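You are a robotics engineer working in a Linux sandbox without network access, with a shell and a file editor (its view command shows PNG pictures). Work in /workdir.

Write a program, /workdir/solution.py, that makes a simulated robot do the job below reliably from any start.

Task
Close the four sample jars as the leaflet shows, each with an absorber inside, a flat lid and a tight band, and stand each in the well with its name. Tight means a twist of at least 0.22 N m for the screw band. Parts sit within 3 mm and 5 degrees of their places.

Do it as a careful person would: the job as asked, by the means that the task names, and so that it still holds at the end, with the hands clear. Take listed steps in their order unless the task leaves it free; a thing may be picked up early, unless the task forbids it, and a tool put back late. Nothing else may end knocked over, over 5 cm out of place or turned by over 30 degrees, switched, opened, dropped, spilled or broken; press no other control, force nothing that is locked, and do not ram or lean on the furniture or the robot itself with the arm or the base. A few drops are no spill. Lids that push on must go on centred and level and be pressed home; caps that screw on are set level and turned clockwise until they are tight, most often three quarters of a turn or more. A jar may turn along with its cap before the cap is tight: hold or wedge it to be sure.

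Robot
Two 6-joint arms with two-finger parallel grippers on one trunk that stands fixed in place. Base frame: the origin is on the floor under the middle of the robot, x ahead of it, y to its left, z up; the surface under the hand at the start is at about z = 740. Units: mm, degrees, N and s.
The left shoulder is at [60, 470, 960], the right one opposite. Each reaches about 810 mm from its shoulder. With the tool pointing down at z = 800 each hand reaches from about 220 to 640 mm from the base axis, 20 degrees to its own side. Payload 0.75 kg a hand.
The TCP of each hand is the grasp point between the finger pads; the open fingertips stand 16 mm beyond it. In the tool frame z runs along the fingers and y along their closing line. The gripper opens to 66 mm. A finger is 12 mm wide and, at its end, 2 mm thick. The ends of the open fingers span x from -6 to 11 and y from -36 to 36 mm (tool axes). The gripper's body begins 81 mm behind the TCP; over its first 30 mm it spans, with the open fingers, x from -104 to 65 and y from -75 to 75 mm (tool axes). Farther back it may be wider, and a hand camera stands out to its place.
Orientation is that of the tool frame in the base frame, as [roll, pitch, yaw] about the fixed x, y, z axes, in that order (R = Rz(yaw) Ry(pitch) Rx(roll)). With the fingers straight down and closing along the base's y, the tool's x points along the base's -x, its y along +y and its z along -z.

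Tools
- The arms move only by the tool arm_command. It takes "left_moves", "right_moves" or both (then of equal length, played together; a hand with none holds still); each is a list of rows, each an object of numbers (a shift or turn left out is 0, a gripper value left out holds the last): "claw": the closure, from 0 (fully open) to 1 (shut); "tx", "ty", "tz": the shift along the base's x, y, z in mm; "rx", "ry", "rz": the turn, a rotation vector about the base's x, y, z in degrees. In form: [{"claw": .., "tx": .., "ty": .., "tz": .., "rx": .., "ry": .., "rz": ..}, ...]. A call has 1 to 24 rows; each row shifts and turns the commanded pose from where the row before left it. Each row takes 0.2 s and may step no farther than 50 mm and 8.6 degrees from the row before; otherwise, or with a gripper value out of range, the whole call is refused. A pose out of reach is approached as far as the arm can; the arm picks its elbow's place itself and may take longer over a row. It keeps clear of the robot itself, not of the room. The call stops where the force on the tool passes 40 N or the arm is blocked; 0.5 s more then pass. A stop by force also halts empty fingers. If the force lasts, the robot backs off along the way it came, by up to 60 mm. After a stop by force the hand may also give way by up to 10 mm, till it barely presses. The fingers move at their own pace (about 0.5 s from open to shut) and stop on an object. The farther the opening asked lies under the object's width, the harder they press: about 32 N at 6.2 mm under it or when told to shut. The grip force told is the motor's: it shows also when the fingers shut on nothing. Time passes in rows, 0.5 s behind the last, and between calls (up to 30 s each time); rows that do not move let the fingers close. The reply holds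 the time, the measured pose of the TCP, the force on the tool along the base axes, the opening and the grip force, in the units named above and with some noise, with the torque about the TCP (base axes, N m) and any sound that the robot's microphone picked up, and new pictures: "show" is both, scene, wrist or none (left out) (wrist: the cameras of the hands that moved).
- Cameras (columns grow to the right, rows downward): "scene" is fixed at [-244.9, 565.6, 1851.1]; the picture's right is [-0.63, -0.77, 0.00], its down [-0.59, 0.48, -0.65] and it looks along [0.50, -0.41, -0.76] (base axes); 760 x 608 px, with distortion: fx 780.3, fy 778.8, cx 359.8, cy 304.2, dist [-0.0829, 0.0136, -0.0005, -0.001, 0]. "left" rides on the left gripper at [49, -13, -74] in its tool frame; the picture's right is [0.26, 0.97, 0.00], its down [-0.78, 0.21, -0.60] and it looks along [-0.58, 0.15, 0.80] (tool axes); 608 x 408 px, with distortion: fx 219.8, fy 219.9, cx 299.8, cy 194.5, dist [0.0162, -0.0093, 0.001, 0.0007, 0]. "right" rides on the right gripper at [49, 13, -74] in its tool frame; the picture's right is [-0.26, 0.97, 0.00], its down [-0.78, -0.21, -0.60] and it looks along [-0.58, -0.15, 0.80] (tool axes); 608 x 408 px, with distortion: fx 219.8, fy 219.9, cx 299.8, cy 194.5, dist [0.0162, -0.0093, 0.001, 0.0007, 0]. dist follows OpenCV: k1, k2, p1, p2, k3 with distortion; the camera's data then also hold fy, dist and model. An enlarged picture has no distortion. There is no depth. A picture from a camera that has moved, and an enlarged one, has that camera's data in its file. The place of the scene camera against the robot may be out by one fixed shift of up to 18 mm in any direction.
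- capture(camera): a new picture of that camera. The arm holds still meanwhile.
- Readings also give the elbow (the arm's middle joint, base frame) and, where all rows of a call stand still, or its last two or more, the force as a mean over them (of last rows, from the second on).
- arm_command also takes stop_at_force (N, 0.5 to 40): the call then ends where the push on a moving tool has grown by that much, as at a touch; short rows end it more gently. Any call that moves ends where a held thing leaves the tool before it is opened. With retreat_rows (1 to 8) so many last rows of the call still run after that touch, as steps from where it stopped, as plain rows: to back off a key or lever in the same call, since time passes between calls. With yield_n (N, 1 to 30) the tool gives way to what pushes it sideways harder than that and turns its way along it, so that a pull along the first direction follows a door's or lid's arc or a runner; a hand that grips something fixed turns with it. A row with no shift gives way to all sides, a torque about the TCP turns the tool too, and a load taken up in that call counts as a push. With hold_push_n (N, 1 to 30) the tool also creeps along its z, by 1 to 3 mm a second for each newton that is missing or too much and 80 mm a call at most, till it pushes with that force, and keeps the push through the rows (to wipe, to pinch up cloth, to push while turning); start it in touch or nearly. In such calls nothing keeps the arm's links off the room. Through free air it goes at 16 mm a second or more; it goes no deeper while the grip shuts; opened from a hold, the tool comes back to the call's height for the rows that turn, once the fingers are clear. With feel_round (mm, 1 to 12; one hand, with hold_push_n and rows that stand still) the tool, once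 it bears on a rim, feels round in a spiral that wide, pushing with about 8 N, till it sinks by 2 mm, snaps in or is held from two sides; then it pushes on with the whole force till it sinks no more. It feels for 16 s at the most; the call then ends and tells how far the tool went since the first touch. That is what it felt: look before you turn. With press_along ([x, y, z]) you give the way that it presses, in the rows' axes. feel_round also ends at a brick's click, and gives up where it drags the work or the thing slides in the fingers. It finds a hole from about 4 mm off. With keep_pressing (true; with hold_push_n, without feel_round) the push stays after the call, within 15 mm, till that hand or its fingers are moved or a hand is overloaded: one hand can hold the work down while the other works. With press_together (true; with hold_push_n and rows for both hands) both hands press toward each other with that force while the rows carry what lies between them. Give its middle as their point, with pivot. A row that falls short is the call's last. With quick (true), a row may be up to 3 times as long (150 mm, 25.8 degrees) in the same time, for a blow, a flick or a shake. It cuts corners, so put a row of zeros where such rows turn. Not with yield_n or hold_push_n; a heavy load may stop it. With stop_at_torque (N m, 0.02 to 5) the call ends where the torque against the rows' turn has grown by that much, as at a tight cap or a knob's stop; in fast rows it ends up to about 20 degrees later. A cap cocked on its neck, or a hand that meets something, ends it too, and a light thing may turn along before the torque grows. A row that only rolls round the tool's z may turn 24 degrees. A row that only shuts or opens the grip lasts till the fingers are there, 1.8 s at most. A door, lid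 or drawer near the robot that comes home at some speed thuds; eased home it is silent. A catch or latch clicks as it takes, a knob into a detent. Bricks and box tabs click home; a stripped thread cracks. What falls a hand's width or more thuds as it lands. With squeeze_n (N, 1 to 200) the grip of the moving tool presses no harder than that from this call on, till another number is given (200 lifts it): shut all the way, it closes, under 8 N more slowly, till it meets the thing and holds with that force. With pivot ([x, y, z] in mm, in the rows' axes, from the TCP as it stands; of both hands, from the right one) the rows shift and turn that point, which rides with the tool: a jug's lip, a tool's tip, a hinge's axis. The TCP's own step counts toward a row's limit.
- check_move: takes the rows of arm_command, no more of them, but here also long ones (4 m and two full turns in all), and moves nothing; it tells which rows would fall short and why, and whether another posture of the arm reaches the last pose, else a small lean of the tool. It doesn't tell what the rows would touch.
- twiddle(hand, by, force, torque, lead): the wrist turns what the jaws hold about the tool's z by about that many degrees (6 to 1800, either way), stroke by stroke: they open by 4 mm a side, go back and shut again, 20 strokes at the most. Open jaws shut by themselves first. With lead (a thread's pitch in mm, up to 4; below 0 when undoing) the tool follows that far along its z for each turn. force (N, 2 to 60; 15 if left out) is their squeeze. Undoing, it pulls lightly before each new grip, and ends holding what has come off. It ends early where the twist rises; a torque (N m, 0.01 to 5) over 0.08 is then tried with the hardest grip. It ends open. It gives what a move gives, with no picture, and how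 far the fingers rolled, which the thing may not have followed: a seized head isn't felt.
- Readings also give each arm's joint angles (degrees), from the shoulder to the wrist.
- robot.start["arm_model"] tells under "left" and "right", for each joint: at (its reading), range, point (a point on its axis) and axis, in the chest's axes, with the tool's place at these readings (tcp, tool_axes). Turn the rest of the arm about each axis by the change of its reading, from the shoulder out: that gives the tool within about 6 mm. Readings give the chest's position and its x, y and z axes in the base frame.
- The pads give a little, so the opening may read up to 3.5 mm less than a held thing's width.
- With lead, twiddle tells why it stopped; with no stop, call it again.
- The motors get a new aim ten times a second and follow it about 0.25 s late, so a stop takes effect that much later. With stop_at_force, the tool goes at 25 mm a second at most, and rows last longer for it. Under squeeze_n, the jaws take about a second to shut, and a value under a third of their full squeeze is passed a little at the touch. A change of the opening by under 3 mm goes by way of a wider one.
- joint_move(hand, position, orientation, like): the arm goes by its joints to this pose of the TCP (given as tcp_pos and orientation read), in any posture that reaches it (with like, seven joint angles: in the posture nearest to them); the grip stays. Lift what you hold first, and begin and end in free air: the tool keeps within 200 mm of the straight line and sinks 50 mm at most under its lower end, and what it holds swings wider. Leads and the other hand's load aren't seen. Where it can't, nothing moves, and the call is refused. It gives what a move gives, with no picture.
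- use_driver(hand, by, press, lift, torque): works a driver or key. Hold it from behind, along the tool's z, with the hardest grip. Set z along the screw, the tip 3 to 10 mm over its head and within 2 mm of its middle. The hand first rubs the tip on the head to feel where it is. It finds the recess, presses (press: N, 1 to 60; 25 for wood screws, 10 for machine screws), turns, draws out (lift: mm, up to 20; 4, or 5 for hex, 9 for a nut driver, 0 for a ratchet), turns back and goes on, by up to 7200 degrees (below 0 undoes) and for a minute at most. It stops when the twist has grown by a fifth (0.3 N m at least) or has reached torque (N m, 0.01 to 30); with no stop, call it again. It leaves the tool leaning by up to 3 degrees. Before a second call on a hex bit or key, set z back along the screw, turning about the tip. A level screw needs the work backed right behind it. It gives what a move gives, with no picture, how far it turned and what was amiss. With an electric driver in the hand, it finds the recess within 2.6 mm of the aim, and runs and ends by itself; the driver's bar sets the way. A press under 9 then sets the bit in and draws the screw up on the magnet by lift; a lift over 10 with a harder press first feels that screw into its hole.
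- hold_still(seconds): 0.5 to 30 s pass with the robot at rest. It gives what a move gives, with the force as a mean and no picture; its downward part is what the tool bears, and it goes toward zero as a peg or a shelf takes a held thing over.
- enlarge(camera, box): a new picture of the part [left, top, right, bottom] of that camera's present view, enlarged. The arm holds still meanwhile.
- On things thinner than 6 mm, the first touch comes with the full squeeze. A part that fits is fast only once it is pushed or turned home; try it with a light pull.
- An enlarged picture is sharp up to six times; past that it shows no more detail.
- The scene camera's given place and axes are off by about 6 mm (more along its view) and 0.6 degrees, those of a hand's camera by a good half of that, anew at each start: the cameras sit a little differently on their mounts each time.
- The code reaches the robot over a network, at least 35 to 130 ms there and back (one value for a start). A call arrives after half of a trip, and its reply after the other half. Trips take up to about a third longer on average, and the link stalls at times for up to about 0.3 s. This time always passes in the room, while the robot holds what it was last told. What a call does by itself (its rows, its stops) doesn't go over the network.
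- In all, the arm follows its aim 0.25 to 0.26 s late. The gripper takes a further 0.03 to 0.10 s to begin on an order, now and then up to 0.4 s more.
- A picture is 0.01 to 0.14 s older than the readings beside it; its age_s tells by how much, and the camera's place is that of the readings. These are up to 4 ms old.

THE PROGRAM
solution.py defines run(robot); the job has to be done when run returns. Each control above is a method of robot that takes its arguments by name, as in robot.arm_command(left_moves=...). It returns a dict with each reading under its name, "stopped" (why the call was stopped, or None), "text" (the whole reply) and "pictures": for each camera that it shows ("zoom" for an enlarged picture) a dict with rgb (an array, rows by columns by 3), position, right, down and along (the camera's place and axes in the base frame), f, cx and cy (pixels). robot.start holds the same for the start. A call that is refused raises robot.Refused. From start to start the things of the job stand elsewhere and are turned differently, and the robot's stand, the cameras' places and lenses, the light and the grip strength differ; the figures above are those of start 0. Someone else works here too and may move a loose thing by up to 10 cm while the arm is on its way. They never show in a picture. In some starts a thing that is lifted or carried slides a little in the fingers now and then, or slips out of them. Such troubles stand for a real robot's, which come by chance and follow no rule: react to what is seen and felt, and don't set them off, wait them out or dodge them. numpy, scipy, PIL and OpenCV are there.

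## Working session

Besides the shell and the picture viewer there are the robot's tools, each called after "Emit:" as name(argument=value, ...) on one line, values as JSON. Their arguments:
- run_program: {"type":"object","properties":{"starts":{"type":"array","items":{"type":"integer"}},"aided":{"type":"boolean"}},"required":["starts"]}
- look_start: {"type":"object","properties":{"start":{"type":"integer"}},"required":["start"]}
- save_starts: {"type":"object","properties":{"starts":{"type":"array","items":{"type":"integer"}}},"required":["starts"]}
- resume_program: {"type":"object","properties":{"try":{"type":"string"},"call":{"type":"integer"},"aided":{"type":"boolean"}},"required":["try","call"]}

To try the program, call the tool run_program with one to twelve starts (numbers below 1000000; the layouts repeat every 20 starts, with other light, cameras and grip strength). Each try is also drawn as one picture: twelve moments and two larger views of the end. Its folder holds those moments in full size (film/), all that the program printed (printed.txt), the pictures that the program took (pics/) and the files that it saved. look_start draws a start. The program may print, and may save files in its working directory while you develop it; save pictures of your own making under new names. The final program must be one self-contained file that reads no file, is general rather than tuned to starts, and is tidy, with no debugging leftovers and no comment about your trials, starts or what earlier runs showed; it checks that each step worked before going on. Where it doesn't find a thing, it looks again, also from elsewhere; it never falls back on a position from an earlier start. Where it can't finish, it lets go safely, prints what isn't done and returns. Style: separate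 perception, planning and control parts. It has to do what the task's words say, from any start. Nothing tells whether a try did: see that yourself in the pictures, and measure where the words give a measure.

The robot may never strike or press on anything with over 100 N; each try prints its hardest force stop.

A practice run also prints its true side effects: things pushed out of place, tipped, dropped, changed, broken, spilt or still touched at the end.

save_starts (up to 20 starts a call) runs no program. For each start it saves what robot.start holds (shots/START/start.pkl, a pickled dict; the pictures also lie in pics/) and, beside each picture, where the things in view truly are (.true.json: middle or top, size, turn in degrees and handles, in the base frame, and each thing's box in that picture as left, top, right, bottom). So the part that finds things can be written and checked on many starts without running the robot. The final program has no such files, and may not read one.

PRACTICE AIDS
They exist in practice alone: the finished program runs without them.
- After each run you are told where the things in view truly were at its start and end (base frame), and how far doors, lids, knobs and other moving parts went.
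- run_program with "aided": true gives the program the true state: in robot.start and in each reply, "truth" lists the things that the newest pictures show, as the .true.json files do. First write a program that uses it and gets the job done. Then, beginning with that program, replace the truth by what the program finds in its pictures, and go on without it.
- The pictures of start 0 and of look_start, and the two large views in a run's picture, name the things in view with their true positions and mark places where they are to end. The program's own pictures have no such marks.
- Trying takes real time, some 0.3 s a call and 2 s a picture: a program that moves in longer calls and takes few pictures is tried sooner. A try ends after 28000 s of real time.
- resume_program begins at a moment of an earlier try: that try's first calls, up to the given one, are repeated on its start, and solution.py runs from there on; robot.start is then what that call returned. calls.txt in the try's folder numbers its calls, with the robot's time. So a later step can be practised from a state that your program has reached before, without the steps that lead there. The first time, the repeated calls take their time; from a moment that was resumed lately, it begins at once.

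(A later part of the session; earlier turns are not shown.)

```bash
cd /workdir && cat src/b_perception.py
```

```text
# ====================================================================== perception

TABLE_Z = 740.0
HOLDER_SIZE = (180.0, 190.0, 26.0)
WELL_RADIUS = 28.85
WELLS = {"tomato": (-46.0, 52.0), "spinach": (46.0, 52.0), "pumpkin": (-46.0, -36.0), "beet": (46.0, -36.0)}
LABEL_SIZE, LABEL_BELOW = (56.0, 16.0), 41.5
# The step in log red, green and blue from the holder's wood to each label.
LABEL_STEP = {"tomato": (0.15, -0.65, -0.35), "spinach": (-0.8, -0.1, -0.25),
              "pumpkin": (0.25, 0.15, -0.4), "beet": (-0.55, -0.8, 0.1)}
TIP_Z = 16.0
LIGHTER, DARKER, ANY = unit([1, 1, 1]), -unit([1, 1, 1]), np.zeros(3)


class View:
    """A picture and its camera. Points to project are given in the base frame."""

    def __init__(self, picture, camera=None):
        self.rgb = np.asarray(picture["rgb"])
        self.size = np.array(self.rgb.shape[1::-1])
        self.focal = np.array([picture["f"], picture.get("fy", picture["f"])])
        self.centre = np.array([picture["cx"], picture["cy"]])
        self.dist = np.array(picture.get("dist", np.zeros(5)), float)
        self.camera = stated_camera(picture) if camera is None else camera
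        self.log = np.log(cv2.GaussianBlur(self.rgb.astype(np.float32), (0, 0), 0.7) + 10)
        self.free = np.ones(self.rgb.shape[:2], np.uint8)

    def local(self, points):
        return apply(inv(self.camera), points)

    def project(self, points):
        p = self.local(points)
        depth = np.maximum(p[..., 2], 1e-3)
        x, y = p[..., 0] / depth, p[..., 1] / depth
        if self.dist.any():
            k1, k2, p1, p2, k3 = self.dist
            r2 = np.minimum(x * x + y * y, 3.2)
            gain = 1 + r2 * (k1 + r2 * (k2 + r2 * k3))
            x, y = (x * gain + 2 * p1 * x * y + p2 * (r2 + 2 * x * x),
                    y * gain + 2 * p2 * x * y + p1 * (r2 + 2 * y * y))
        return np.clip(np.stack([x, y], -1) * self.focal + self.centre, -1e4, 1e4)

    def scale(self, point):
        """Pixels per mm at a point."""
        return self.focal[0] / max(self.local(point)[2], 10.0)

    def sample(self, image, pixels):
        pixels = pixels.astype(np.float32)
        return cv2.remap(image, pixels[..., 0], pixels[..., 1], cv2.INTER_LINEAR, borderMode=cv2.BORDER_REPLICATE)

    def shows(self, pixels):
        """Which pixels lie in the picture and clear of the fingers."""
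        inside = ((pixels > 2) & (pixels < self.size - 3)).all(-1)
        at = np.clip(np.rint(pixels).astype(int), 0, self.size - 1)
        return inside & (self.free[at[..., 1], at[..., 0]] > 0)

    def hide(self, points, margin=0.0):
        """Mark the convex hull of these points, and margin mm around it, as hidden."""
        hull = cv2.convexHull(np.rint(self.project(points)).astype(np.int32))
        cv2.fillConvexPoly(self.free, hull, 0)
        if margin:
            cv2.polylines(self.free, [hull], True, 0, int(2 * margin * self.scale(np.mean(points, 0))) + 1)

    def ground(self, centre, half, cell):
        """The level plane through centre as a map: its points, their log colours, and which are seen."""
        steps = np.arange(-int(half / cell), int(half / cell) + 1) * cell
        points = np.stack(np.broadcast_arrays(centre[0] + steps[None], centre[1] + steps[:, None], centre[2]), -1)
        pixels = self.project(points)
        blur = np.clip(0.4 * cell * self.focal[0] / norm(centre - self.camera[:3, 3]), 0.3, 4.0)
        colours = self.sample(cv2.GaussianBlur(self.log, (0, 0), blur), pixels)
        return points, colours, self.shows(pixels) & (self.local(points)[..., 2] > 10)


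def stated_camera(picture):
    return pose(picture["position"], orthonormal(np.transpose([picture[k] for k in ("right", "down", "along")])))


def chroma(colours):
    """Red against green and green against blue, from log colours."""
    return np.stack([colours[..., 0] - colours[..., 1], colours[..., 1] - colours[..., 2]], -1)


# An outline is an array with a row for each of its points: the point, the direction of the
# edge there, the direction out of the shape, and the colour step expected on the way out.

def line_outline(a, b, out, step, gap=3.0):
    a, b = np.asarray(a, float), np.asarray(b, float)
    return np.array([np.r_[a + f * (b - a), unit(b - a), out, step]
                     for f in np.linspace(0, 1, max(2, int(norm(b - a) / gap)))])


def circle_outline(centre, radius, step, count=60):
    angles = np.arange(count) * 2 * np.pi / count
    out = np.c_[np.cos(angles), np.sin(angles), 0 * angles]
    return np.c_[np.asarray(centre) + radius * out, np.cross(UP, out), out, np.tile(step, (count, 1))]


def box_outline(centre, size, step, gap=3.0, corner=1.5):
    sides = []
    for out in np.array([[1.0, 0, 0], [-1, 0, 0], [0, 1, 0], [0, -1, 0]]):
        along = np.cross(UP, out)
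        middle = np.asarray(centre) + out * (np.abs(out[:2]) @ size[:2]) / 2
        half = along * (np.abs(along[:2]) @ size[:2] / 2 - corner)
        sides.append(line_outline(middle - half, middle + half, out, step, gap))
    return np.vstack(sides)


def holder_outline():
    parts = [box_outline((0, 0, 0), HOLDER_SIZE, ANY, gap=5.0, corner=10.0)]
    for name, (x, y) in WELLS.items():
        parts.append(circle_outline((x, y, 0), WELL_RADIUS, LIGHTER))
        parts.append(box_outline((x, y - LABEL_BELOW, 0), LABEL_SIZE, -unit(LABEL_STEP[name])))
    return np.vstack(parts)


def finger_outline(width):
    """The edges of both fingertips that the hand's camera sees against the room, in the tool frame."""
    parts = []
    for side in (-1, 1):
        def at(x, y, z):
            return np.array([x, side * (width / 2 + y), z])
        parts += [line_outline(at(0.0, 0, TIP_Z), at(7.7, 0, TIP_Z), UP, LIGHTER, 0.5),
                  line_outline(at(-2.4, 0.4, 14.5), at(-9.2, 2.2, -5), (-1, 0, 0), LIGHTER, 1.0),
                  line_outline(at(8.7, 2.7, 14.5), at(12.7, 10.8, -5), (1, side, 0), LIGHTER, 1.0)]
    return np.vstack(parts)


def finger_hulls(width):
    """Corner points round each finger, in the tool frame."""
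    corners = np.array([[-2, 0, 16.5], [9.5, 0, 16.5], [8.5, 2.1, 16.5], [-20, 0, -40], [22, 0, -40],
                        [21, 26, -40], [-20, 26, -40]])
    return [(corners + [0, width / 2, 0]) * [1, side, 1] for side in (-1, 1)]


HOLDER_OUTLINE = holder_outline()


class Fit:
    """An outline laid on a picture: its pose, and how well the picture bears it out."""

    def __init__(self, T, information, seen, good):
        self.pose, self.information, self.seen, self.good = T, information, seen, good
        self.position, self.axis = T[:3, 3], T[:3, 2]
        self.count = int(good.sum())
        self.support = good.sum() / max(seen.sum(), 1)


def find_edges(view, outline, T, reach):
    """Look across the outline, reach pixels each way, for the edge that each point belongs to."""
    points = apply(T, outline[:, :3])
    pixels = view.project(points)
    along = view.project(points + 0.1 * outline[:, 3:6] @ T[:3, :3].T) - pixels
    along /= np.linalg.norm(along, axis=1, keepdims=True) + 1e-9
    across = along[:, ::-1] * [1, -1]
    outward = view.project(points + 0.1 * outline[:, 6:9] @ T[:3, :3].T) - pixels
    across *= np.where((outward * across).sum(1, keepdims=True) < 0, -1, 1)
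    pitch = max(0.7, reach / 14)
    offsets = np.arange(-int(reach / pitch) - 3, int(reach / pitch) + 4) * pitch
    line = pixels[:, None] + offsets[None, :, None] * across[:, None]
    profile = sum(view.sample(view.log, line + side * along[:, None]) for side in (-1.5, 0, 1.5)) / 3
    change, expected = profile[:, 2:] - profile[:, :-2], outline[:, None, 9:]
    score = np.where(expected.any(2), (change * expected).sum(2), np.linalg.norm(change, axis=2))
    before, here, after, offsets = score[:, :-2], score[:, 1:-1], score[:, 2:], offsets[2:-2]
    peaks = np.where((here >= before) & (here >= after) & view.shows(line[:, 2:-2]), here, 0)
    best = np.arange(len(points)), np.argmax(np.minimum(peaks, 0.3 + 0.2 * peaks)
                                             * np.exp(-0.7 * (offsets / reach) ** 2), 1)
    bend = np.minimum(before[best] - 2 * here[best] + after[best], -1e-6)
    offset = offsets[best[1]] + pitch * np.clip(0.5 * (before[best] - after[best]) / bend, -0.5, 0.5)
    seen = view.shows(pixels) & (view.local(points)[:, 2] > 10)
    return pixels + offset[:, None] * across, across, np.clip((peaks[best] - 0.03) / 0.1, 0, 1) * seen, seen


def fit_outline(view, outline, guess, reach, spread, prior=None):
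    """Move an outline from guess onto the picture's edges, searching reach mm at first.

    spread: how far the pose may be expected from prior (the guess if left out), as shifts
    along and turns about the base's axes.
    """
    T, prior = guess.copy(), guess if prior is None else prior
    stiffness = np.diag(0.5 / np.asarray(spread, float) ** 2)
    reach = max(reach * view.scale(T[:3, 3]), 2.0)
    for reach in np.geomspace(reach, 2.0, max(2, int(np.log(reach / 2) / 0.4) + 2)):
        hits, across, strength, seen = find_edges(view, outline, T, reach)
        for round_ in range(5):
            points = apply(T, outline[:, :3])
            error = ((hits - view.project(points)) * across).sum(1)
            local = view.local(points)
            depth = np.maximum(local[:, 2:], 10.0)
            slope = across * view.focal / depth
            slope = np.c_[slope, -(slope * local[:, :2]).sum(1, keepdims=True) / depth] @ view.camera[:3, :3].T
            J = np.c_[slope, np.radians(np.cross(points - T[:3, 3], slope))]
            weight = strength / (1 + (error / max(0.5 * reach * 0.72 ** round_, 0.7)) ** 2) ** 2
            weight = weight * 0.25 / max(1.0, reach / 4) ** 2
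            information = J.T @ (J * weight[:, None])
            back = np.r_[prior[:3, 3] - T[:3, 3], rotvec(prior[:3, :3] @ T[:3, :3].T)]
            change = np.linalg.solve(information + stiffness, J.T @ (weight * error) + stiffness @ back)
            T = pose(T[:3, 3] + change[:3], rot(change[3:]) @ T[:3, :3])
    return Fit(T, information, seen, (np.abs(error) < 1.2) & (strength > 0.3))


def label_template(yaw, cell):
    """What the four labels add to the colour of the wood round them, for a holder turned by yaw."""
    steps = np.arange(-int(110 / cell), int(110 / cell) + 1) * cell
    x, y = np.moveaxis(np.stack(np.meshgrid(steps, steps), -1) @ rot_z(yaw)[:2, :2], -1, 0)
    template = np.zeros(x.shape + (2,), np.float32)
    for name, (wx, wy) in WELLS.items():
        dx, dy = np.abs(x - wx) - LABEL_SIZE[0] / 2, np.abs(y - wy + LABEL_BELOW) - LABEL_SIZE[1] / 2
        label = (dx < 0) & (dy < 0)
        around = (dx < 8) & (dy < 10) & ~label
        colour = unit(chroma(np.array(LABEL_STEP[name])))
        template[label] += colour / label.sum()
        template[around] -= colour / around.sum()
    return template


def find_holder(view, near, radius, yaws=range(0, 360, 6), tilt=0.5):
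    """The holder's top (a Fit) within radius of near, or None. tilt: the camera's likely error."""
    cell = 2.5
    points, colours, seen = view.ground(np.r_[near[:2], TABLE_Z + HOLDER_SIZE[2]], radius + 112, cell)
    seen &= colours.max(2) > np.log(50)
    if seen.sum() < 500:
        return None
    tint = chroma(colours)
    tint = np.where(seen[..., None], np.clip(tint - np.median(tint[seen], 0), -0.7, 0.7), 0).astype(np.float32)
    guesses = []
    for yaw in yaws:
        template = label_template(yaw, cell)
        _, score, _, (j, i) = cv2.minMaxLoc(cv2.matchTemplate(tint, template, cv2.TM_CCORR))
        guesses.append((score, pose(points[i + len(template) // 2, j + len(template) // 2], rot_z(yaw))))
    spread = [30, 30, 4 * tilt, tilt, tilt, 10]
    best = None
    for _, guess in sorted(guesses, key=lambda g: -g[0])[:5]:
        for reach in (5.0, 10.0):
            fit = fit_outline(view, HOLDER_OUTLINE, guess, reach, spread)
            fit = fit_outline(view, HOLDER_OUTLINE, fit.pose, 4.0, spread, guess)
            if best is None or fit.count > best.count:
                best = fit
        if best.support > 0.7 and best.count > 250:
            break
    return best if best.support > 0.5 and best.count > 150 else None


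def find_fingertips(view, tool, width):
    """The point midway between the fingertips in the base frame, or None."""
    fit = fit_outline(view, finger_outline(width), tool, 12.0, [6, 6, 6, 0.01, 0.01, 0.01])
    return apply(fit.pose, [0, 0, TIP_Z]) if fit.count > 0.6 * len(fit.good) else None
```

```bash
cd /workdir && cat src/c_calibration.py src/e_control.py; cat exp/base.py; cat tmp/sheet.py
```

```text
# ===================================================================== calibration


class Body:
    """An arm as it truly is: its chain, the offsets of its joint readings, and its camera's mount."""

    SPREAD = np.r_[1.5, 1.0, 1.0, 4.0, 1.5, 4.0, [4.0] * 3, [0.3] * 3]

    def __init__(self, start, hand):
        self.chain = Chain(start, hand)
        self.lens = View(start["pictures"][hand], np.eye(4))
        tool = pose(start[hand + "_tcp_pos"], from_rpy(start[hand + "_orientation"]))
        self.stated_mount = inv(tool) @ stated_camera(start["pictures"][hand])
        self.set(np.zeros(12))

    def set(self, errors):
        self.errors, self.offsets = errors, errors[:6]
        self.mount = pose(self.stated_mount[:3, 3] + errors[6:9], rot(errors[9:]) @ self.stated_mount[:3, :3])

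    def tool(self, q):
        return self.chain.forward(q + self.offsets)

    def camera(self, q):
        return self.tool(q) @ self.mount

    def joints(self, T):
        return self.chain.inverse(T) - self.offsets


class Calibration:
    """Fits both bodies, and the holder's place, to sightings of the holder and of the fingertips."""

    def __init__(self, bodies):
        self.bodies = bodies
        self.sightings, self.fingertips, self.places = [], [], []

    def holder(self, place=-1):
        x, y, yaw = self.places[place]
        return pose((x, y, TABLE_Z + HOLDER_SIZE[2]), rot_z(yaw))

    def add_fingertips(self, hand, view, tips):
        self.fingertips.append((hand, view.local(tips)))

    def add_holder(self, hand, q, view, fit, moved):
        """moved: the holder does not stand where it stood at the sighting before."""
        if moved or not self.places:
            self.places.append(np.r_[fit.position[:2], azimuth(fit.pose[:3, 0])])
        floor = np.diag([0.3] * 3 + [0.08] * 3) ** 2
        whiten = np.linalg.cholesky(np.linalg.inv(np.linalg.inv(fit.information + 1e-4 * np.eye(6)) + floor)).T
        self.sightings.append((hand, q, inv(view.camera) @ fit.pose, whiten, len(self.places) - 1))

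    def residuals(self, x):
        for k, hand in enumerate(HANDS):
            self.bodies[hand].set(x[12 * k:12 * k + 12])
        self.places = list(x[24:].reshape(-1, 3))
        parts = [x[:24] / np.tile(Body.SPREAD, 2)]
        for hand, tips in self.fingertips:
            parts.append((apply(self.bodies[hand].mount, tips) - [0, 0, TIP_Z]) / [0.25, 0.2, 0.4])
        for hand, q, relative, whiten, place in self.sightings:
            seen, holder = self.bodies[hand].camera(q) @ relative, self.holder(place)
            parts.append(whiten @ np.r_[seen[:3, 3] - holder[:3, 3], rotvec(seen[:3, :3] @ holder[:3, :3].T)])
        return np.concatenate(parts)

    def solve(self):
        """Fit all; gives each holder sighting's misfit in units of its expected error."""
        x = np.concatenate([self.bodies[hand].errors for hand in HANDS] + self.places)
        x = least_squares(self.residuals, x, loss="soft_l1", f_scale=2.0, x_scale="jac", max_nfev=25).x
        misfit = self.residuals(x)[24 + 3 * len(self.fingertips):]
        return np.sqrt((misfit.reshape(-1, 6) ** 2).mean(1))


# ========================================================================= control

OPEN = 66.0


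class Arm:
    """One arm. Poses given to it and told by it are true poses in the base frame."""

    def __init__(self, robot, hand, body):
        self.robot, self.hand, self.body, self.chain = robot, hand, body, body.chain
        # How far the aim must lead each joint to move it down (row 0) or up (row 1).
        self.lead = np.array([[-0.15, -1.5, -1.0, -0.3, -0.4, -0.2], [0.15, 0.7, 0.3, 0.3, 0.4, 0.2]])
        self.read(robot.start)
        self.aim = self.read_pose

    def read(self, reply):
        self.read_pose = pose(reply[self.hand + "_tcp_pos"], from_rpy(reply[self.hand + "_orientation"]))
        self.q = self.chain.inverse(self.read_pose)
        self.width = reply[self.hand + "_width"]
        self.force = np.array(reply[self.hand + "_ft_force"])
        self.torque = np.array(reply[self.hand + "_ft_torque"])
        self.reply = reply

    @property
    def pose(self):
        return self.body.tool(self.q)

    def send(self, aims, width=None, rest=0, **options):
        """Play a list of aims (poses as read), then rest rows. False if the robot stopped early."""
        rows, last = [], self.aim
        for aim in aims:
            shift, turn = aim[:3, 3] - last[:3, 3], rotvec(aim[:3, :3] @ last[:3, :3].T)
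            parts = int(max(norm(shift) / 48, norm(turn) / 8.4)) + 1
            step = np.r_[shift, turn] / parts
            rows += [dict(zip(("tx", "ty", "tz", "rx", "ry", "rz"), step.tolist())) for _ in range(parts)]
            last = aim
        rows += [{"tz": 0.0} for _ in range(rest)]
        if width is not None:
            rows[0]["claw"] = float(np.clip(1 - width / OPEN, 0, 1))
        for first in range(0, len(rows), 24):
            reply = self.robot.arm_command(**{self.hand + "_moves": rows[first:first + 24]}, **options)
            self.read(reply)
            if reply["stopped"]:
                self.aim = self.read_pose
                return False
        self.aim = last
        return True

    def follow(self, path, learn=True, rest=2, **options):
        """Take the joints along path, with the aim leading each by its friction."""
        path = np.vstack([self.q, path])
        lead = np.clip(self.chain.inverse(self.aim) - self.q, *self.lead)
        aims, stands, way = [], self.q.copy(), np.zeros(6, int)
        for k in range(1, len(path)):
            ahead = path[min(k + 1, len(path) - 1)] - stands
            moves = np.abs(ahead) > 0.04
            way = np.where(moves, np.sign(ahead), way).astype(int)
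            lead = np.where(way != 0, self.lead[(way > 0).astype(int), range(6)], lead)
            stands = np.where(moves, path[k], stands)
            aims.append(self.chain.forward(path[k] + lead))
        done = self.send(aims, rest=rest, **options)
        if done and learn:
            lag = self.chain.inverse(self.aim) - self.q
            recent = path[-1] - path[max(0, len(path) - 6)]
            for joint in np.flatnonzero(recent * way > 0.3):
                row = int(way[joint] > 0)
                self.lead[row, joint] += 0.6 * np.clip(lag[joint] - self.lead[row, joint], -0.8, 0.8)
        return done

    @staticmethod
    def eased(rows):
        """Fractions of the way for each row, slow at both ends."""
        speeds = np.minimum(1.0, np.minimum(np.arange(1, rows + 3), np.arange(rows + 2, 0, -1)) / 3.0)
        return np.cumsum(speeds) / speeds.sum()

    def move(self, target, step=35.0, **options):
        """Go to target by the joints, about step mm a row."""
        goal = self.body.joints(target)
        rows = max(norm(target[:3, 3] - self.pose[:3, 3]) / step, np.abs(goal - self.q).max() / 7.0)
        return self.follow([self.q + f * (goal - self.q) for f in self.eased(int(rows) + 1)], **options)

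    def slide(self, target, step=8.0, **options):
        """Go to target in a straight line, about step mm a row."""
        now = self.pose
        shift, turn = target[:3, 3] - now[:3, 3], rotvec(target[:3, :3] @ now[:3, :3].T)
        fractions = self.eased(int(max(norm(shift) / step, norm(turn) / 5.0)) + 1)
        return self.follow([self.body.joints(pose(now[:3, 3] + f * shift, rot(f * turn) @ now[:3, :3]))
                            for f in fractions], **options)

    def grip(self, width, **options):
        self.send([], width=width, rest=1, **options)
        return self.width
import numpy as np, pickle, time, os
from scipy.spatial.transform import Rotation as Rot
np.set_printoptions(precision=1,suppress=True,linewidth=200)
def rpy(o): return Rot.from_euler('xyz',o,degrees=True).as_matrix()
def rv(v): return Rot.from_rotvec(v,degrees=True).as_matrix()
def vr(R): return Rot.from_matrix(R).as_rotvec(degrees=True)
DOWN=np.diag([-1.,1,-1])
def toolR(az,tilt=0,spin=0):
    "tool leaning by tilt so that it points toward azimuth az"
    return rv([0,0,az])@rv([0,-tilt,0])@rv([0,0,spin])@DOWN
LOG=[]
class Bot:
    def __init__(s,robot):
        s.robot=robot; s.last=robot.start
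        s.cmd={h:(np.array(s.last[h+'_tcp_pos']),rpy(s.last[h+'_orientation'])) for h in('left','right')}
    def call(s,name,**k):
        r=getattr(s.robot,name)(**k)
        if 'left_tcp_pos' in r or 'right_tcp_pos' in r: s.last={**s.last,**r}
        LOG.append((name,k,{a:b for a,b in r.items() if a!='pictures'}))
        return r
    def pose(s,h): return np.array(s.last[h+'_tcp_pos']),rpy(s.last[h+'_orientation'])
    def rows(s,dp,dr,step=40,astep=8,claw=None,n=None,still=0):
        n=n or int(max(1,np.ceil(np.linalg.norm(dp)/step),np.ceil(np.linalg.norm(dr)/astep)))
        row=dict(zip(['tx','ty','tz','rx','ry','rz'],map(float,list(np.array(dp)/n)+list(np.array(dr)/n))))
        if claw is not None: row['claw']=claw
        return [dict(row) for _ in range(n)]+[{'tx':0.} for _ in range(still)]
    def step(s,h,dp,dr=(0,0,0),step=40,astep=8,claw=None,n=None,still=0,**k):
        rows=s.rows(dp,dr,step,astep,claw,n,still)
        for i in range(0,len(rows),24):
            r=s.call('arm_command',**{h+'_moves':rows[i:i+24]},**k)
            if r['stopped']: print('STOP',r['stopped']); break
        p,R=s.cmd[h]; s.cmd[h]=(p+dp,rv(dr)@R)
        return r
    def goto(s,h,p,R,**k):
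        p0,R0=s.cmd[h]
        return s.step(h,np.array(p)-p0,vr(R@R0.T),**k)
    def err(s,h):
        p,R=s.pose(h); pc,Rc=s.cmd[h]
        return p-pc,vr(R@Rc.T)
def save(): pickle.dump(LOG,open('log.pkl','wb'))
class Kin:
    def __init__(s,start,h):
        m=start['arm_model'][h]; idx=[0,1,3,4,5,6]
        c=np.array([0,0,960.])
        s.q0=np.array(m['at'])[idx]; s.pt=np.array(m['point'])[idx]+c; s.ax=np.array(m['axis'])[idx]
        s.ax/=np.linalg.norm(s.ax,axis=1)[:,None]
        s.p0=np.array(m['tcp'])+c; s.R0=Rot.from_matrix(np.array(m['tool_axes']).T).as_matrix(); s.rng=np.array(m['range'])[idx]
    def fk(s,q,jac=False):
        R=np.eye(3); t=np.zeros(3); A=[];P=[]
        for a,p,d in zip(s.ax,s.pt,q-s.q0):
            A.append(R@a);P.append(R@p+t)
            Rj=rv(a*d); t=t+R@(p-Rj@p); R=R@Rj
        p=R@s.p0+t
        if jac:
            A=np.array(A);P=np.array(P)
            return p,R@s.R0,np.vstack([np.cross(A,p-P).T*np.pi/180,A.T])
        return p,R@s.R0
    def ik(s,p,R,q):
        q=np.array(q,float)
        for i in range(50):
            p1,R1,J=s.fk(q,True); e=np.r_[p-p1,vr(R@R1.T)]
            if np.abs(e).max()<1e-4: break
            d=np.linalg.solve(J.T@J+1e-4*np.eye(6),J.T@e); q+=d*min(1,15/np.abs(d).max())
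        return q
def jq(r,h): return np.array(r[h+'_joint angles'])[[0,1,3,4,5,6]]
def shot(b,h,box=None,tag=''):
    r=b.call('enlarge',camera=h,box=box) if box is not None else b.call('capture',camera=h)
    p=list(r['pictures'].values())[0]
    LOG.append(('pic',dict(tag=tag,cam=h,box=box),dict(p,state={a:c for a,c in b.last.items() if a not in('pictures','text')})))
    return p
CAMP={'left':np.array([49.,-13,-74]),'right':np.array([49.,13,-74])}
def camR(start,h):
    p=start['pictures'][h]; return rpy(start[h+'_orientation']).T@np.array([p['right'],p['down'],p['along']]).T
def truth(robot,name): return [t for t in robot.start['truth'] if t['name']==name] if isinstance(robot.start['truth'],list) else [t for t in robot.start['truth']['things'] if t['name']==name]
import sys,glob
from PIL import Image, ImageDraw
def sheet(ims,cols=2,w=760,out='/workdir/tmp/a.png',labels=None):
    ims=[Image.open(i).convert('RGB') if isinstance(i,str) else (i if isinstance(i,Image.Image) else Image.fromarray(i)) for i in ims]
    ims=[i.resize((w,int(i.height*w/i.width)),Image.LANCZOS) if i.width!=w else i for i in ims]
    H=max(i.height for i in ims); rows=(len(ims)+cols-1)//cols
    W=Image.new('RGB',(w*cols,H*rows)); D=ImageDraw.Draw(W)
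    for k,i in enumerate(ims):
        W.paste(i,(w*(k%cols),H*(k//cols)))
        if labels: D.text((w*(k%cols)+3,H*(k//cols)+2),str(labels[k]),fill=(255,255,0))
    W.save(out)
if __name__=='__main__':
    sheet(sys.argv[3:],int(sys.argv[1]),int(sys.argv[2]),labels=[f.split('/')[-1] for f in sys.argv[3:]])
```

View /workdir/start0/pics/000_scene.png

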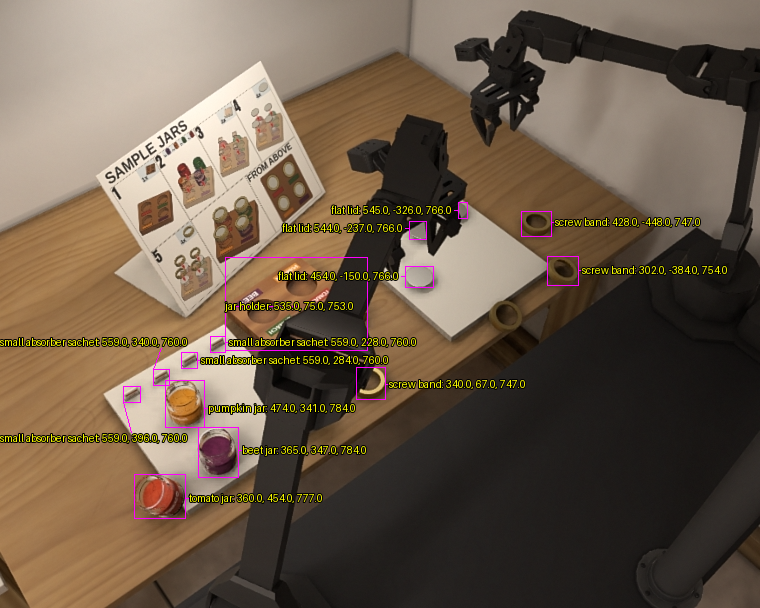

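```bash
cd /workdir && ls runs/002_start1/pics runs/003_start5/pics runs/004_start5/pics runs/005_start1/pics | head -150; cat exp/e4.py; cat exp/vis.py
```

```text
runs/002_start1/pics:
000_left.json
000_left.png
000_right.json
000_right.png
000_scene.json
000_scene.png

runs/003_start5/pics:
000_left.json
000_left.png
000_right.json
000_right.png
000_scene.json
000_scene.png
001_zoom.json
001_zoom.png
002_zoom.json
002_zoom.png
003_zoom.json
003_zoom.png
004_zoom.json
004_zoom.png
005_zoom.json
005_zoom.png

runs/004_start5/pics:
000_left.json
000_left.png
000_right.json
000_right.png
000_scene.json
000_scene.png
070_left.json
070_left.png
071_zoom.json
071_zoom.png

runs/005_start1/pics:
000_left.json
000_left.png
000_right.json
000_right.png
000_scene.json
000_scene.png
003_left.json
003_left.png
004_zoom.json
004_zoom.png
009_left.json
009_left.png
010_zoom.json
010_zoom.png
013_left.json
013_left.png
014_zoom.json
014_zoom.png
017_left.json
017_left.png
018_zoom.json
018_zoom.png
023_right.json
023_right.png
024_zoom.json
024_zoom.png
029_right.json
029_right.png
030_zoom.json
030_zoom.png
033_right.json
033_right.png
035_right.json
035_right.png
038_right.json
038_right.png
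import pickle
np.set_printoptions(precision=2,suppress=True,linewidth=200)
class B0:
    def __init__(s,st,h): s.chain=Chain(st,h)
    def tool(s,q): return s.chain.forward(q)
    def joints(s,T): return s.chain.inverse(T)
def run(robot):
    out=open('o.txt','w'); rng=np.random.default_rng(0); rec=[]
    for h,sg in(('left',1),('right',-1)):
        a=Arm(robot,h,B0(robot.start,h))
        def rep(tag,T):
            e=rot_z(-azimuth(T[:3,3]-a.chain.shoulder))@(a.pose[:3,3]-T[:3,3]); eq=a.q-a.body.joints(T)
            print(tag,'e',e,'eq',eq,'lag',a.chain.inverse(a.aim)-a.q,'F',a.force,a.reply['stopped'] or '',file=out); rec.append((h,tag,e,eq))
        T=pose([350,400*sg,1000],tool_axes(0)); r=robot.joint_move(hand=h,position=T[:3,3].tolist(),orientation=to_rpy(T[:3,:3]).tolist(),like=[0,0,0,90,0,90,0]); a.read(r); a.aim=T; rep('jm',T)
        for i in range(12):
            az=-sg*rng.uniform(0,50); d=rng.uniform(300,580); lean=0 if i%3 else rng.uniform(10,40); d+=200*np.sin(np.radians(lean))*.9
            T=pose(a.chain.shoulder+rot_z(az)@[d,0,-30],tool_axes(az+(rng.uniform(-60,60) if not lean else 0),lean))
            a.move(T); rep('move',T)
            T=shifted(T,[0,0,-45]); a.slide(T); rep('down',T)
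            T=shifted(T,np.r_[rng.uniform(-4,4,2),-20]); a.slide(T,step=5); rep('down2',T)
            a.slide(T); rep('fix',T)
            a.slide(T); rep('fix2',T)
            T=shifted(T,[0,0,60]); a.slide(T); rep('up',T)
        print(a.lead,file=out)
        a.move(pose([350,400*sg,1000],tool_axes(0)))
    for tag in('move','down','down2','fix','fix2','up'):
        r=[x for x in rec if x[1]==tag]
        print(tag,np.sqrt(np.mean([x[2]**2 for x in r],0)),np.sqrt(np.mean([x[3]**2 for x in r],0)))
import cv2, json
from PIL import Image
class Cam:
    def __init__(s,p):
        s.rgb=p.get('rgb'); s.c=np.array(p['position'],float)
        s.R=Rot.from_matrix(np.array([p['right'],p['down'],p['along']],float).T).as_matrix()
        s.K=np.array([[p['f'],0,p['cx']],[0,p.get('fy',p['f']),p['cy']],[0,0,1.]]); s.dist=np.array(p.get('dist',np.zeros(5)),float)
    def proj(s,P):
        P=np.atleast_2d(P); return cv2.projectPoints(((P-s.c)@s.R).astype(float),np.zeros(3),np.zeros(3),s.K,s.dist)[0][:,0]
    def ray(s,uv):
        x=cv2.undistortPoints(np.atleast_2d(uv).astype(float)[:,None],s.K,s.dist)[:,0]
        return np.c_[x,np.ones(len(x))]@s.R.T
    def onz(s,uv,z):
        d=s.ray(uv); return s.c+d*((z-s.c[2])/d[:,2])[:,None]
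    def rect(s,o,ex,ey,nx,ny):
        u,v=np.meshgrid(np.arange(nx),np.arange(ny)); P=o+u.reshape(-1,1)*ex+v.reshape(-1,1)*ey
        uv=s.proj(P).astype(np.float32).reshape(ny,nx,2)
        return cv2.remap(s.rgb,uv[...,0],uv[...,1],cv2.INTER_CUBIC)
def loadpic(f):
    p=json.load(open(f[:-4]+'.json')); p['rgb']=np.array(Image.open(f).convert('RGB')); return p
```

```bash
cd /workdir && python - <<'E'
import json,glob
for s in range(20):
    th={}
    for f in glob.glob(f'shots/{s}/pics/*.true.json'):
        for t in json.load(open(f))['things']:
            th[(t['name'],tuple(round(c) for c in t['centre']))]=t
    print('==',s)
    out={}
    for (n,c),t in sorted(th.items()):
        k=n.replace('small absorber ','').replace('screw ','').replace('flat ','')
        out.setdefault(k,[]).append(f"({c[0]},{c[1]},{c[2]}"+(f" y{t['yaw']:.0f}" if k in('jar holder',) or 'board' in k else '')+(f" t{t['tilt']:.0f}" if t.get('tilt',0)>3 else '')+')')
    print('; '.join(k+' '+''.join(v) for k,v in out.items()))
E
```

```text
== 0
beet jar (365,347,784); lid (454,-150,766)(543,-148,766)(544,-237,766)(545,-326,766); jar holder (535,75,753 y96); pumpkin jar (474,341,784); band (302,-384,754 t16)(340,67,747)(428,-448,747); sachet (559,228,760 t90)(559,284,760 t90)(559,340,760 t90)(559,396,760 t90); spinach jar (343,174,778 t31); tomato jar (360,454,777 t23)
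== 1
beet jar (474,520,778 t30); lid (514,-170,766)(603,-166,766)(606,-255,766)(610,-344,766); jar holder (411,80,753 y70); band (309,-337,747)(389,-173,762)(536,-300,762)(595,-425,747); sachet (592,474,760 t90)(596,418,760 t90)(600,362,760 t90)(604,306,760 t90); spinach jar (422,321,784); tomato jar (601,176,769)
== 2
beet jar (316,362,769); lid (492,-154,766)(583,-240,766)(586,-329,766); jar holder (473,66,753 y91); lid board (494,-243,752 y-88); pumpkin jar (666,388,769); band (308,-263,747)(395,-115,762)(454,-378,762)(502,-252,762); sachet (586,271,760 t90)(586,383,760 t90)(586,439,760 t90); spinach jar (524,375,784); tomato jar (461,210,776 t21)
== 3
beet jar (614,529,769); lid (492,-163,766)(552,-353,766)(566,-265,766)(580,-177,766); jar holder (554,82,753 y-13); pumpkin jar (568,250,784); band (321,-348,756 t20)(366,-44,747)(379,-155,762); sachet (620,426,760 t90)(622,370,760 t90)(623,314,760 t90)(625,258,760 t90); spinach jar (371,282,778 t31); tomato jar (341,83,769)
== 4
beet jar (345,254,778 t31); lid (434,-117,766)(523,-107,766)(533,-195,766)(544,-283,766); jar holder (548,75,753 y-86); pumpkin jar (453,218,776 t20); band (384,59,747)(442,-286,762)(666,-288,747); sachet (572,252,760 t90)(585,307,760 t90)(599,361,760 t90)(613,415,760 t90); spinach jar (491,511,776 t20); tomato jar (452,342,784)
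== 5
beet jar (365,442,784); lid (486,-136,766)(575,-314,766)(575,-225,766)(575,-136,766); jar holder (536,60,753 y-82); pumpkin jar (655,409,769); band (309,-214,747)(342,-16,747)(394,-409,747)(399,-114,762); sachet (561,276,760 t90)(571,331,760 t90)(581,386,760 t90); spinach jar (399,238,769); tomato jar (324,123,769)
== 6
beet jar (353,336,784); lid (470,-132,766)(559,-310,766)(559,-221,766)(559,-132,766); jar holder (491,45,753 y-8); pumpkin jar (486,487,784); band (398,-392,747)(476,-243,762)(574,-407,747); sachet (556,475,760 t90)(569,421,760 t90)(582,366,760 t90)(595,312,760 t90); spinach jar (476,226,777 t27); tomato jar (337,231,769)
== 7
beet jar (585,534,769); lid (520,-147,766)(537,-345,766)(570,-262,766)(603,-179,766); jar holder (483,78,753 y-171); pumpkin jar (351,299,784); band (319,59,747)(323,-351,747)(436,-325,762); sachet (557,249,760 t90)(559,305,760 t90)(561,361,760 t90)(563,416,760 t90); spinach jar (304,452,776 t22); tomato jar (442,497,769)
== 8
beet jar (462,220,769); lid (448,-154,766)(536,-143,766)(547,-231,766)(559,-319,766); jar holder (543,57,753 y-93); pumpkin jar (535,477,784); band (319,-20,747)(339,-380,757 t21)(663,-266,747); sachet (602,278,760 t90)(607,334,760 t90)(611,390,760 t90)(615,446,760 t90); spinach jar (350,438,769); tomato jar (339,82,769)
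== 9
beet jar (370,301,784); lid (462,-172,766)(551,-164,766)(559,-252,766)(567,-341,766); jar holder (553,84,753 y0); pumpkin jar (616,505,777 t26); band (309,-271,755 t16)(431,-308,762)(686,-239,747); sachet (557,303,760 t90)(558,359,760 t90)(559,415,760 t90)(560,471,760 t90); spinach jar (472,351,784); tomato jar (377,4,769)
== 10
beet jar (348,445,784); lid (506,-134,766)(595,-133,766)(596,-222,766)(597,-311,766); jar holder (546,75,753 y-7); pumpkin jar (324,166,769); band (311,-105,747)(345,-11,747)(362,-300,758 t23); sachet (557,280,760 t90)(563,336,760 t90)(569,391,760 t90)(575,447,760 t90); spinach jar (659,442,769); tomato jar (486,297,784)
== 11
beet jar (599,481,769); lid (495,-189,766)(566,-375,766)(575,-287,766)(584,-198,766); jar holder (422,33,753 y111); pumpkin jar (403,259,784); band (314,-281,747)(368,-142,757 t22)(424,-276,762); sachet (593,242,760 t90)(597,298,760 t90)(601,354,760 t90)(605,410,760 t90); spinach jar (442,356,784); tomato jar (661,365,777 t22)
== 12
beet jar (285,213,784); lid (401,-173,766)(490,-166,766)(497,-255,766)(504,-343,766); jar holder (420,35,753 y93); pumpkin jar (240,58,769); band (291,-303,762)(409,-243,762)(428,-373,762); sachet (474,423,760 t90)(483,368,760 t90)(493,313,760 t90)(502,258,760 t90); spinach jar (303,320,784); tomato jar (399,178,776 t21)
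== 13
beet jar (308,196,776 t22); lid (490,-188,766)(579,-184,766)(582,-273,766)(585,-362,766); jar holder (548,32,753 y-83); pumpkin jar (417,321,784); band (348,-364,757 t22)(354,-47,747)(393,-149,762)(442,-287,762); sachet (560,298,760 t90)(562,354,760 t90)(565,410,760 t90); spinach jar (466,449,784); tomato jar (669,313,769)
== 14
beet jar (409,424,784); lid (449,-164,766)(535,-139,766)(559,-225,766)(583,-310,766); jar holder (497,82,753 y-97); pumpkin jar (341,119,769); band (329,-18,747)(337,-289,759 t27)(353,-388,756 t19); sachet (604,429,760 t90)(607,373,760 t90)(609,317,760 t90)(611,261,760 t90); spinach jar (501,431,784); tomato jar (505,357,784)
== 15
beet jar (641,472,769); lid (498,-103,766)(585,-281,766)(586,-192,766)(587,-103,766); jar holder (531,119,753 y170); pumpkin jar (532,343,784); band (386,-100,762)(489,-223,762)(666,-266,747); sachet (565,501,760 t90)(580,447,760 t90)(594,393,760 t90)(609,338,760 t90); spinach jar (360,278,777 t26); tomato jar (328,130,769)
== 16
beet jar (308,423,769); lid (443,-166,766)(529,-143,766)(553,-228,766)(577,-314,766); jar holder (507,38,753 y-91); pumpkin jar (669,380,769); band (317,-114,747)(320,-365,747)(347,-258,762); sachet (586,271,760 t90)(586,327,760 t90)(586,383,760 t90)(586,439,760 t90); spinach jar (511,497,777 t24); tomato jar (431,208,776 t20)
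== 17
beet jar (323,129,769); lid (450,-136,766)(539,-128,766)(547,-216,766)(555,-305,766); jar holder (509,33,753 y-87); pumpkin jar (468,447,784); band (323,27,747)(329,-275,762)(339,-94,760 t28); sachet (621,400,760 t90)(621,456,760 t90)(622,288,760 t90)(622,344,760 t90); spinach jar (678,423,777 t24); tomato jar (542,318,784)
== 18
beet jar (395,361,784); lid (432,-203,766)(488,-394,766)(504,-306,766)(519,-218,766); jar holder (496,18,753 y8); pumpkin jar (334,-10,769); band (289,-382,762)(299,-268,762)(345,-157,762); sachet (493,421,760 t90)(506,367,760 t90)(518,312,760 t90)(530,258,760 t90); spinach jar (314,148,777 t22); tomato jar (485,498,769)
== 19
beet jar (324,146,769); lid (451,-103,766)(532,-285,766)(536,-196,766)(540,-107,766); jar holder (479,77,753 y178); pumpkin jar (467,518,769); band (344,-310,762)(352,-154,762)(443,-285,762); sachet (568,436,760 t90)(571,380,760 t90)(574,324,760 t90)(577,268,760 t90); spinach jar (480,341,784); tomato jar (685,425,769)
```

```bash
cd /workdir && python tmp/sheet.py 2 760 runs/003_start5/pics/00[1-5]_zoom.png && cp tmp/a.png tmp/b.png && python tmp/sheet.py 3 608 runs/005_start1/pics/0{03,04,09,10,13,14,17,18,23,24,29,30}_*.png
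```

```text
(no output)
```

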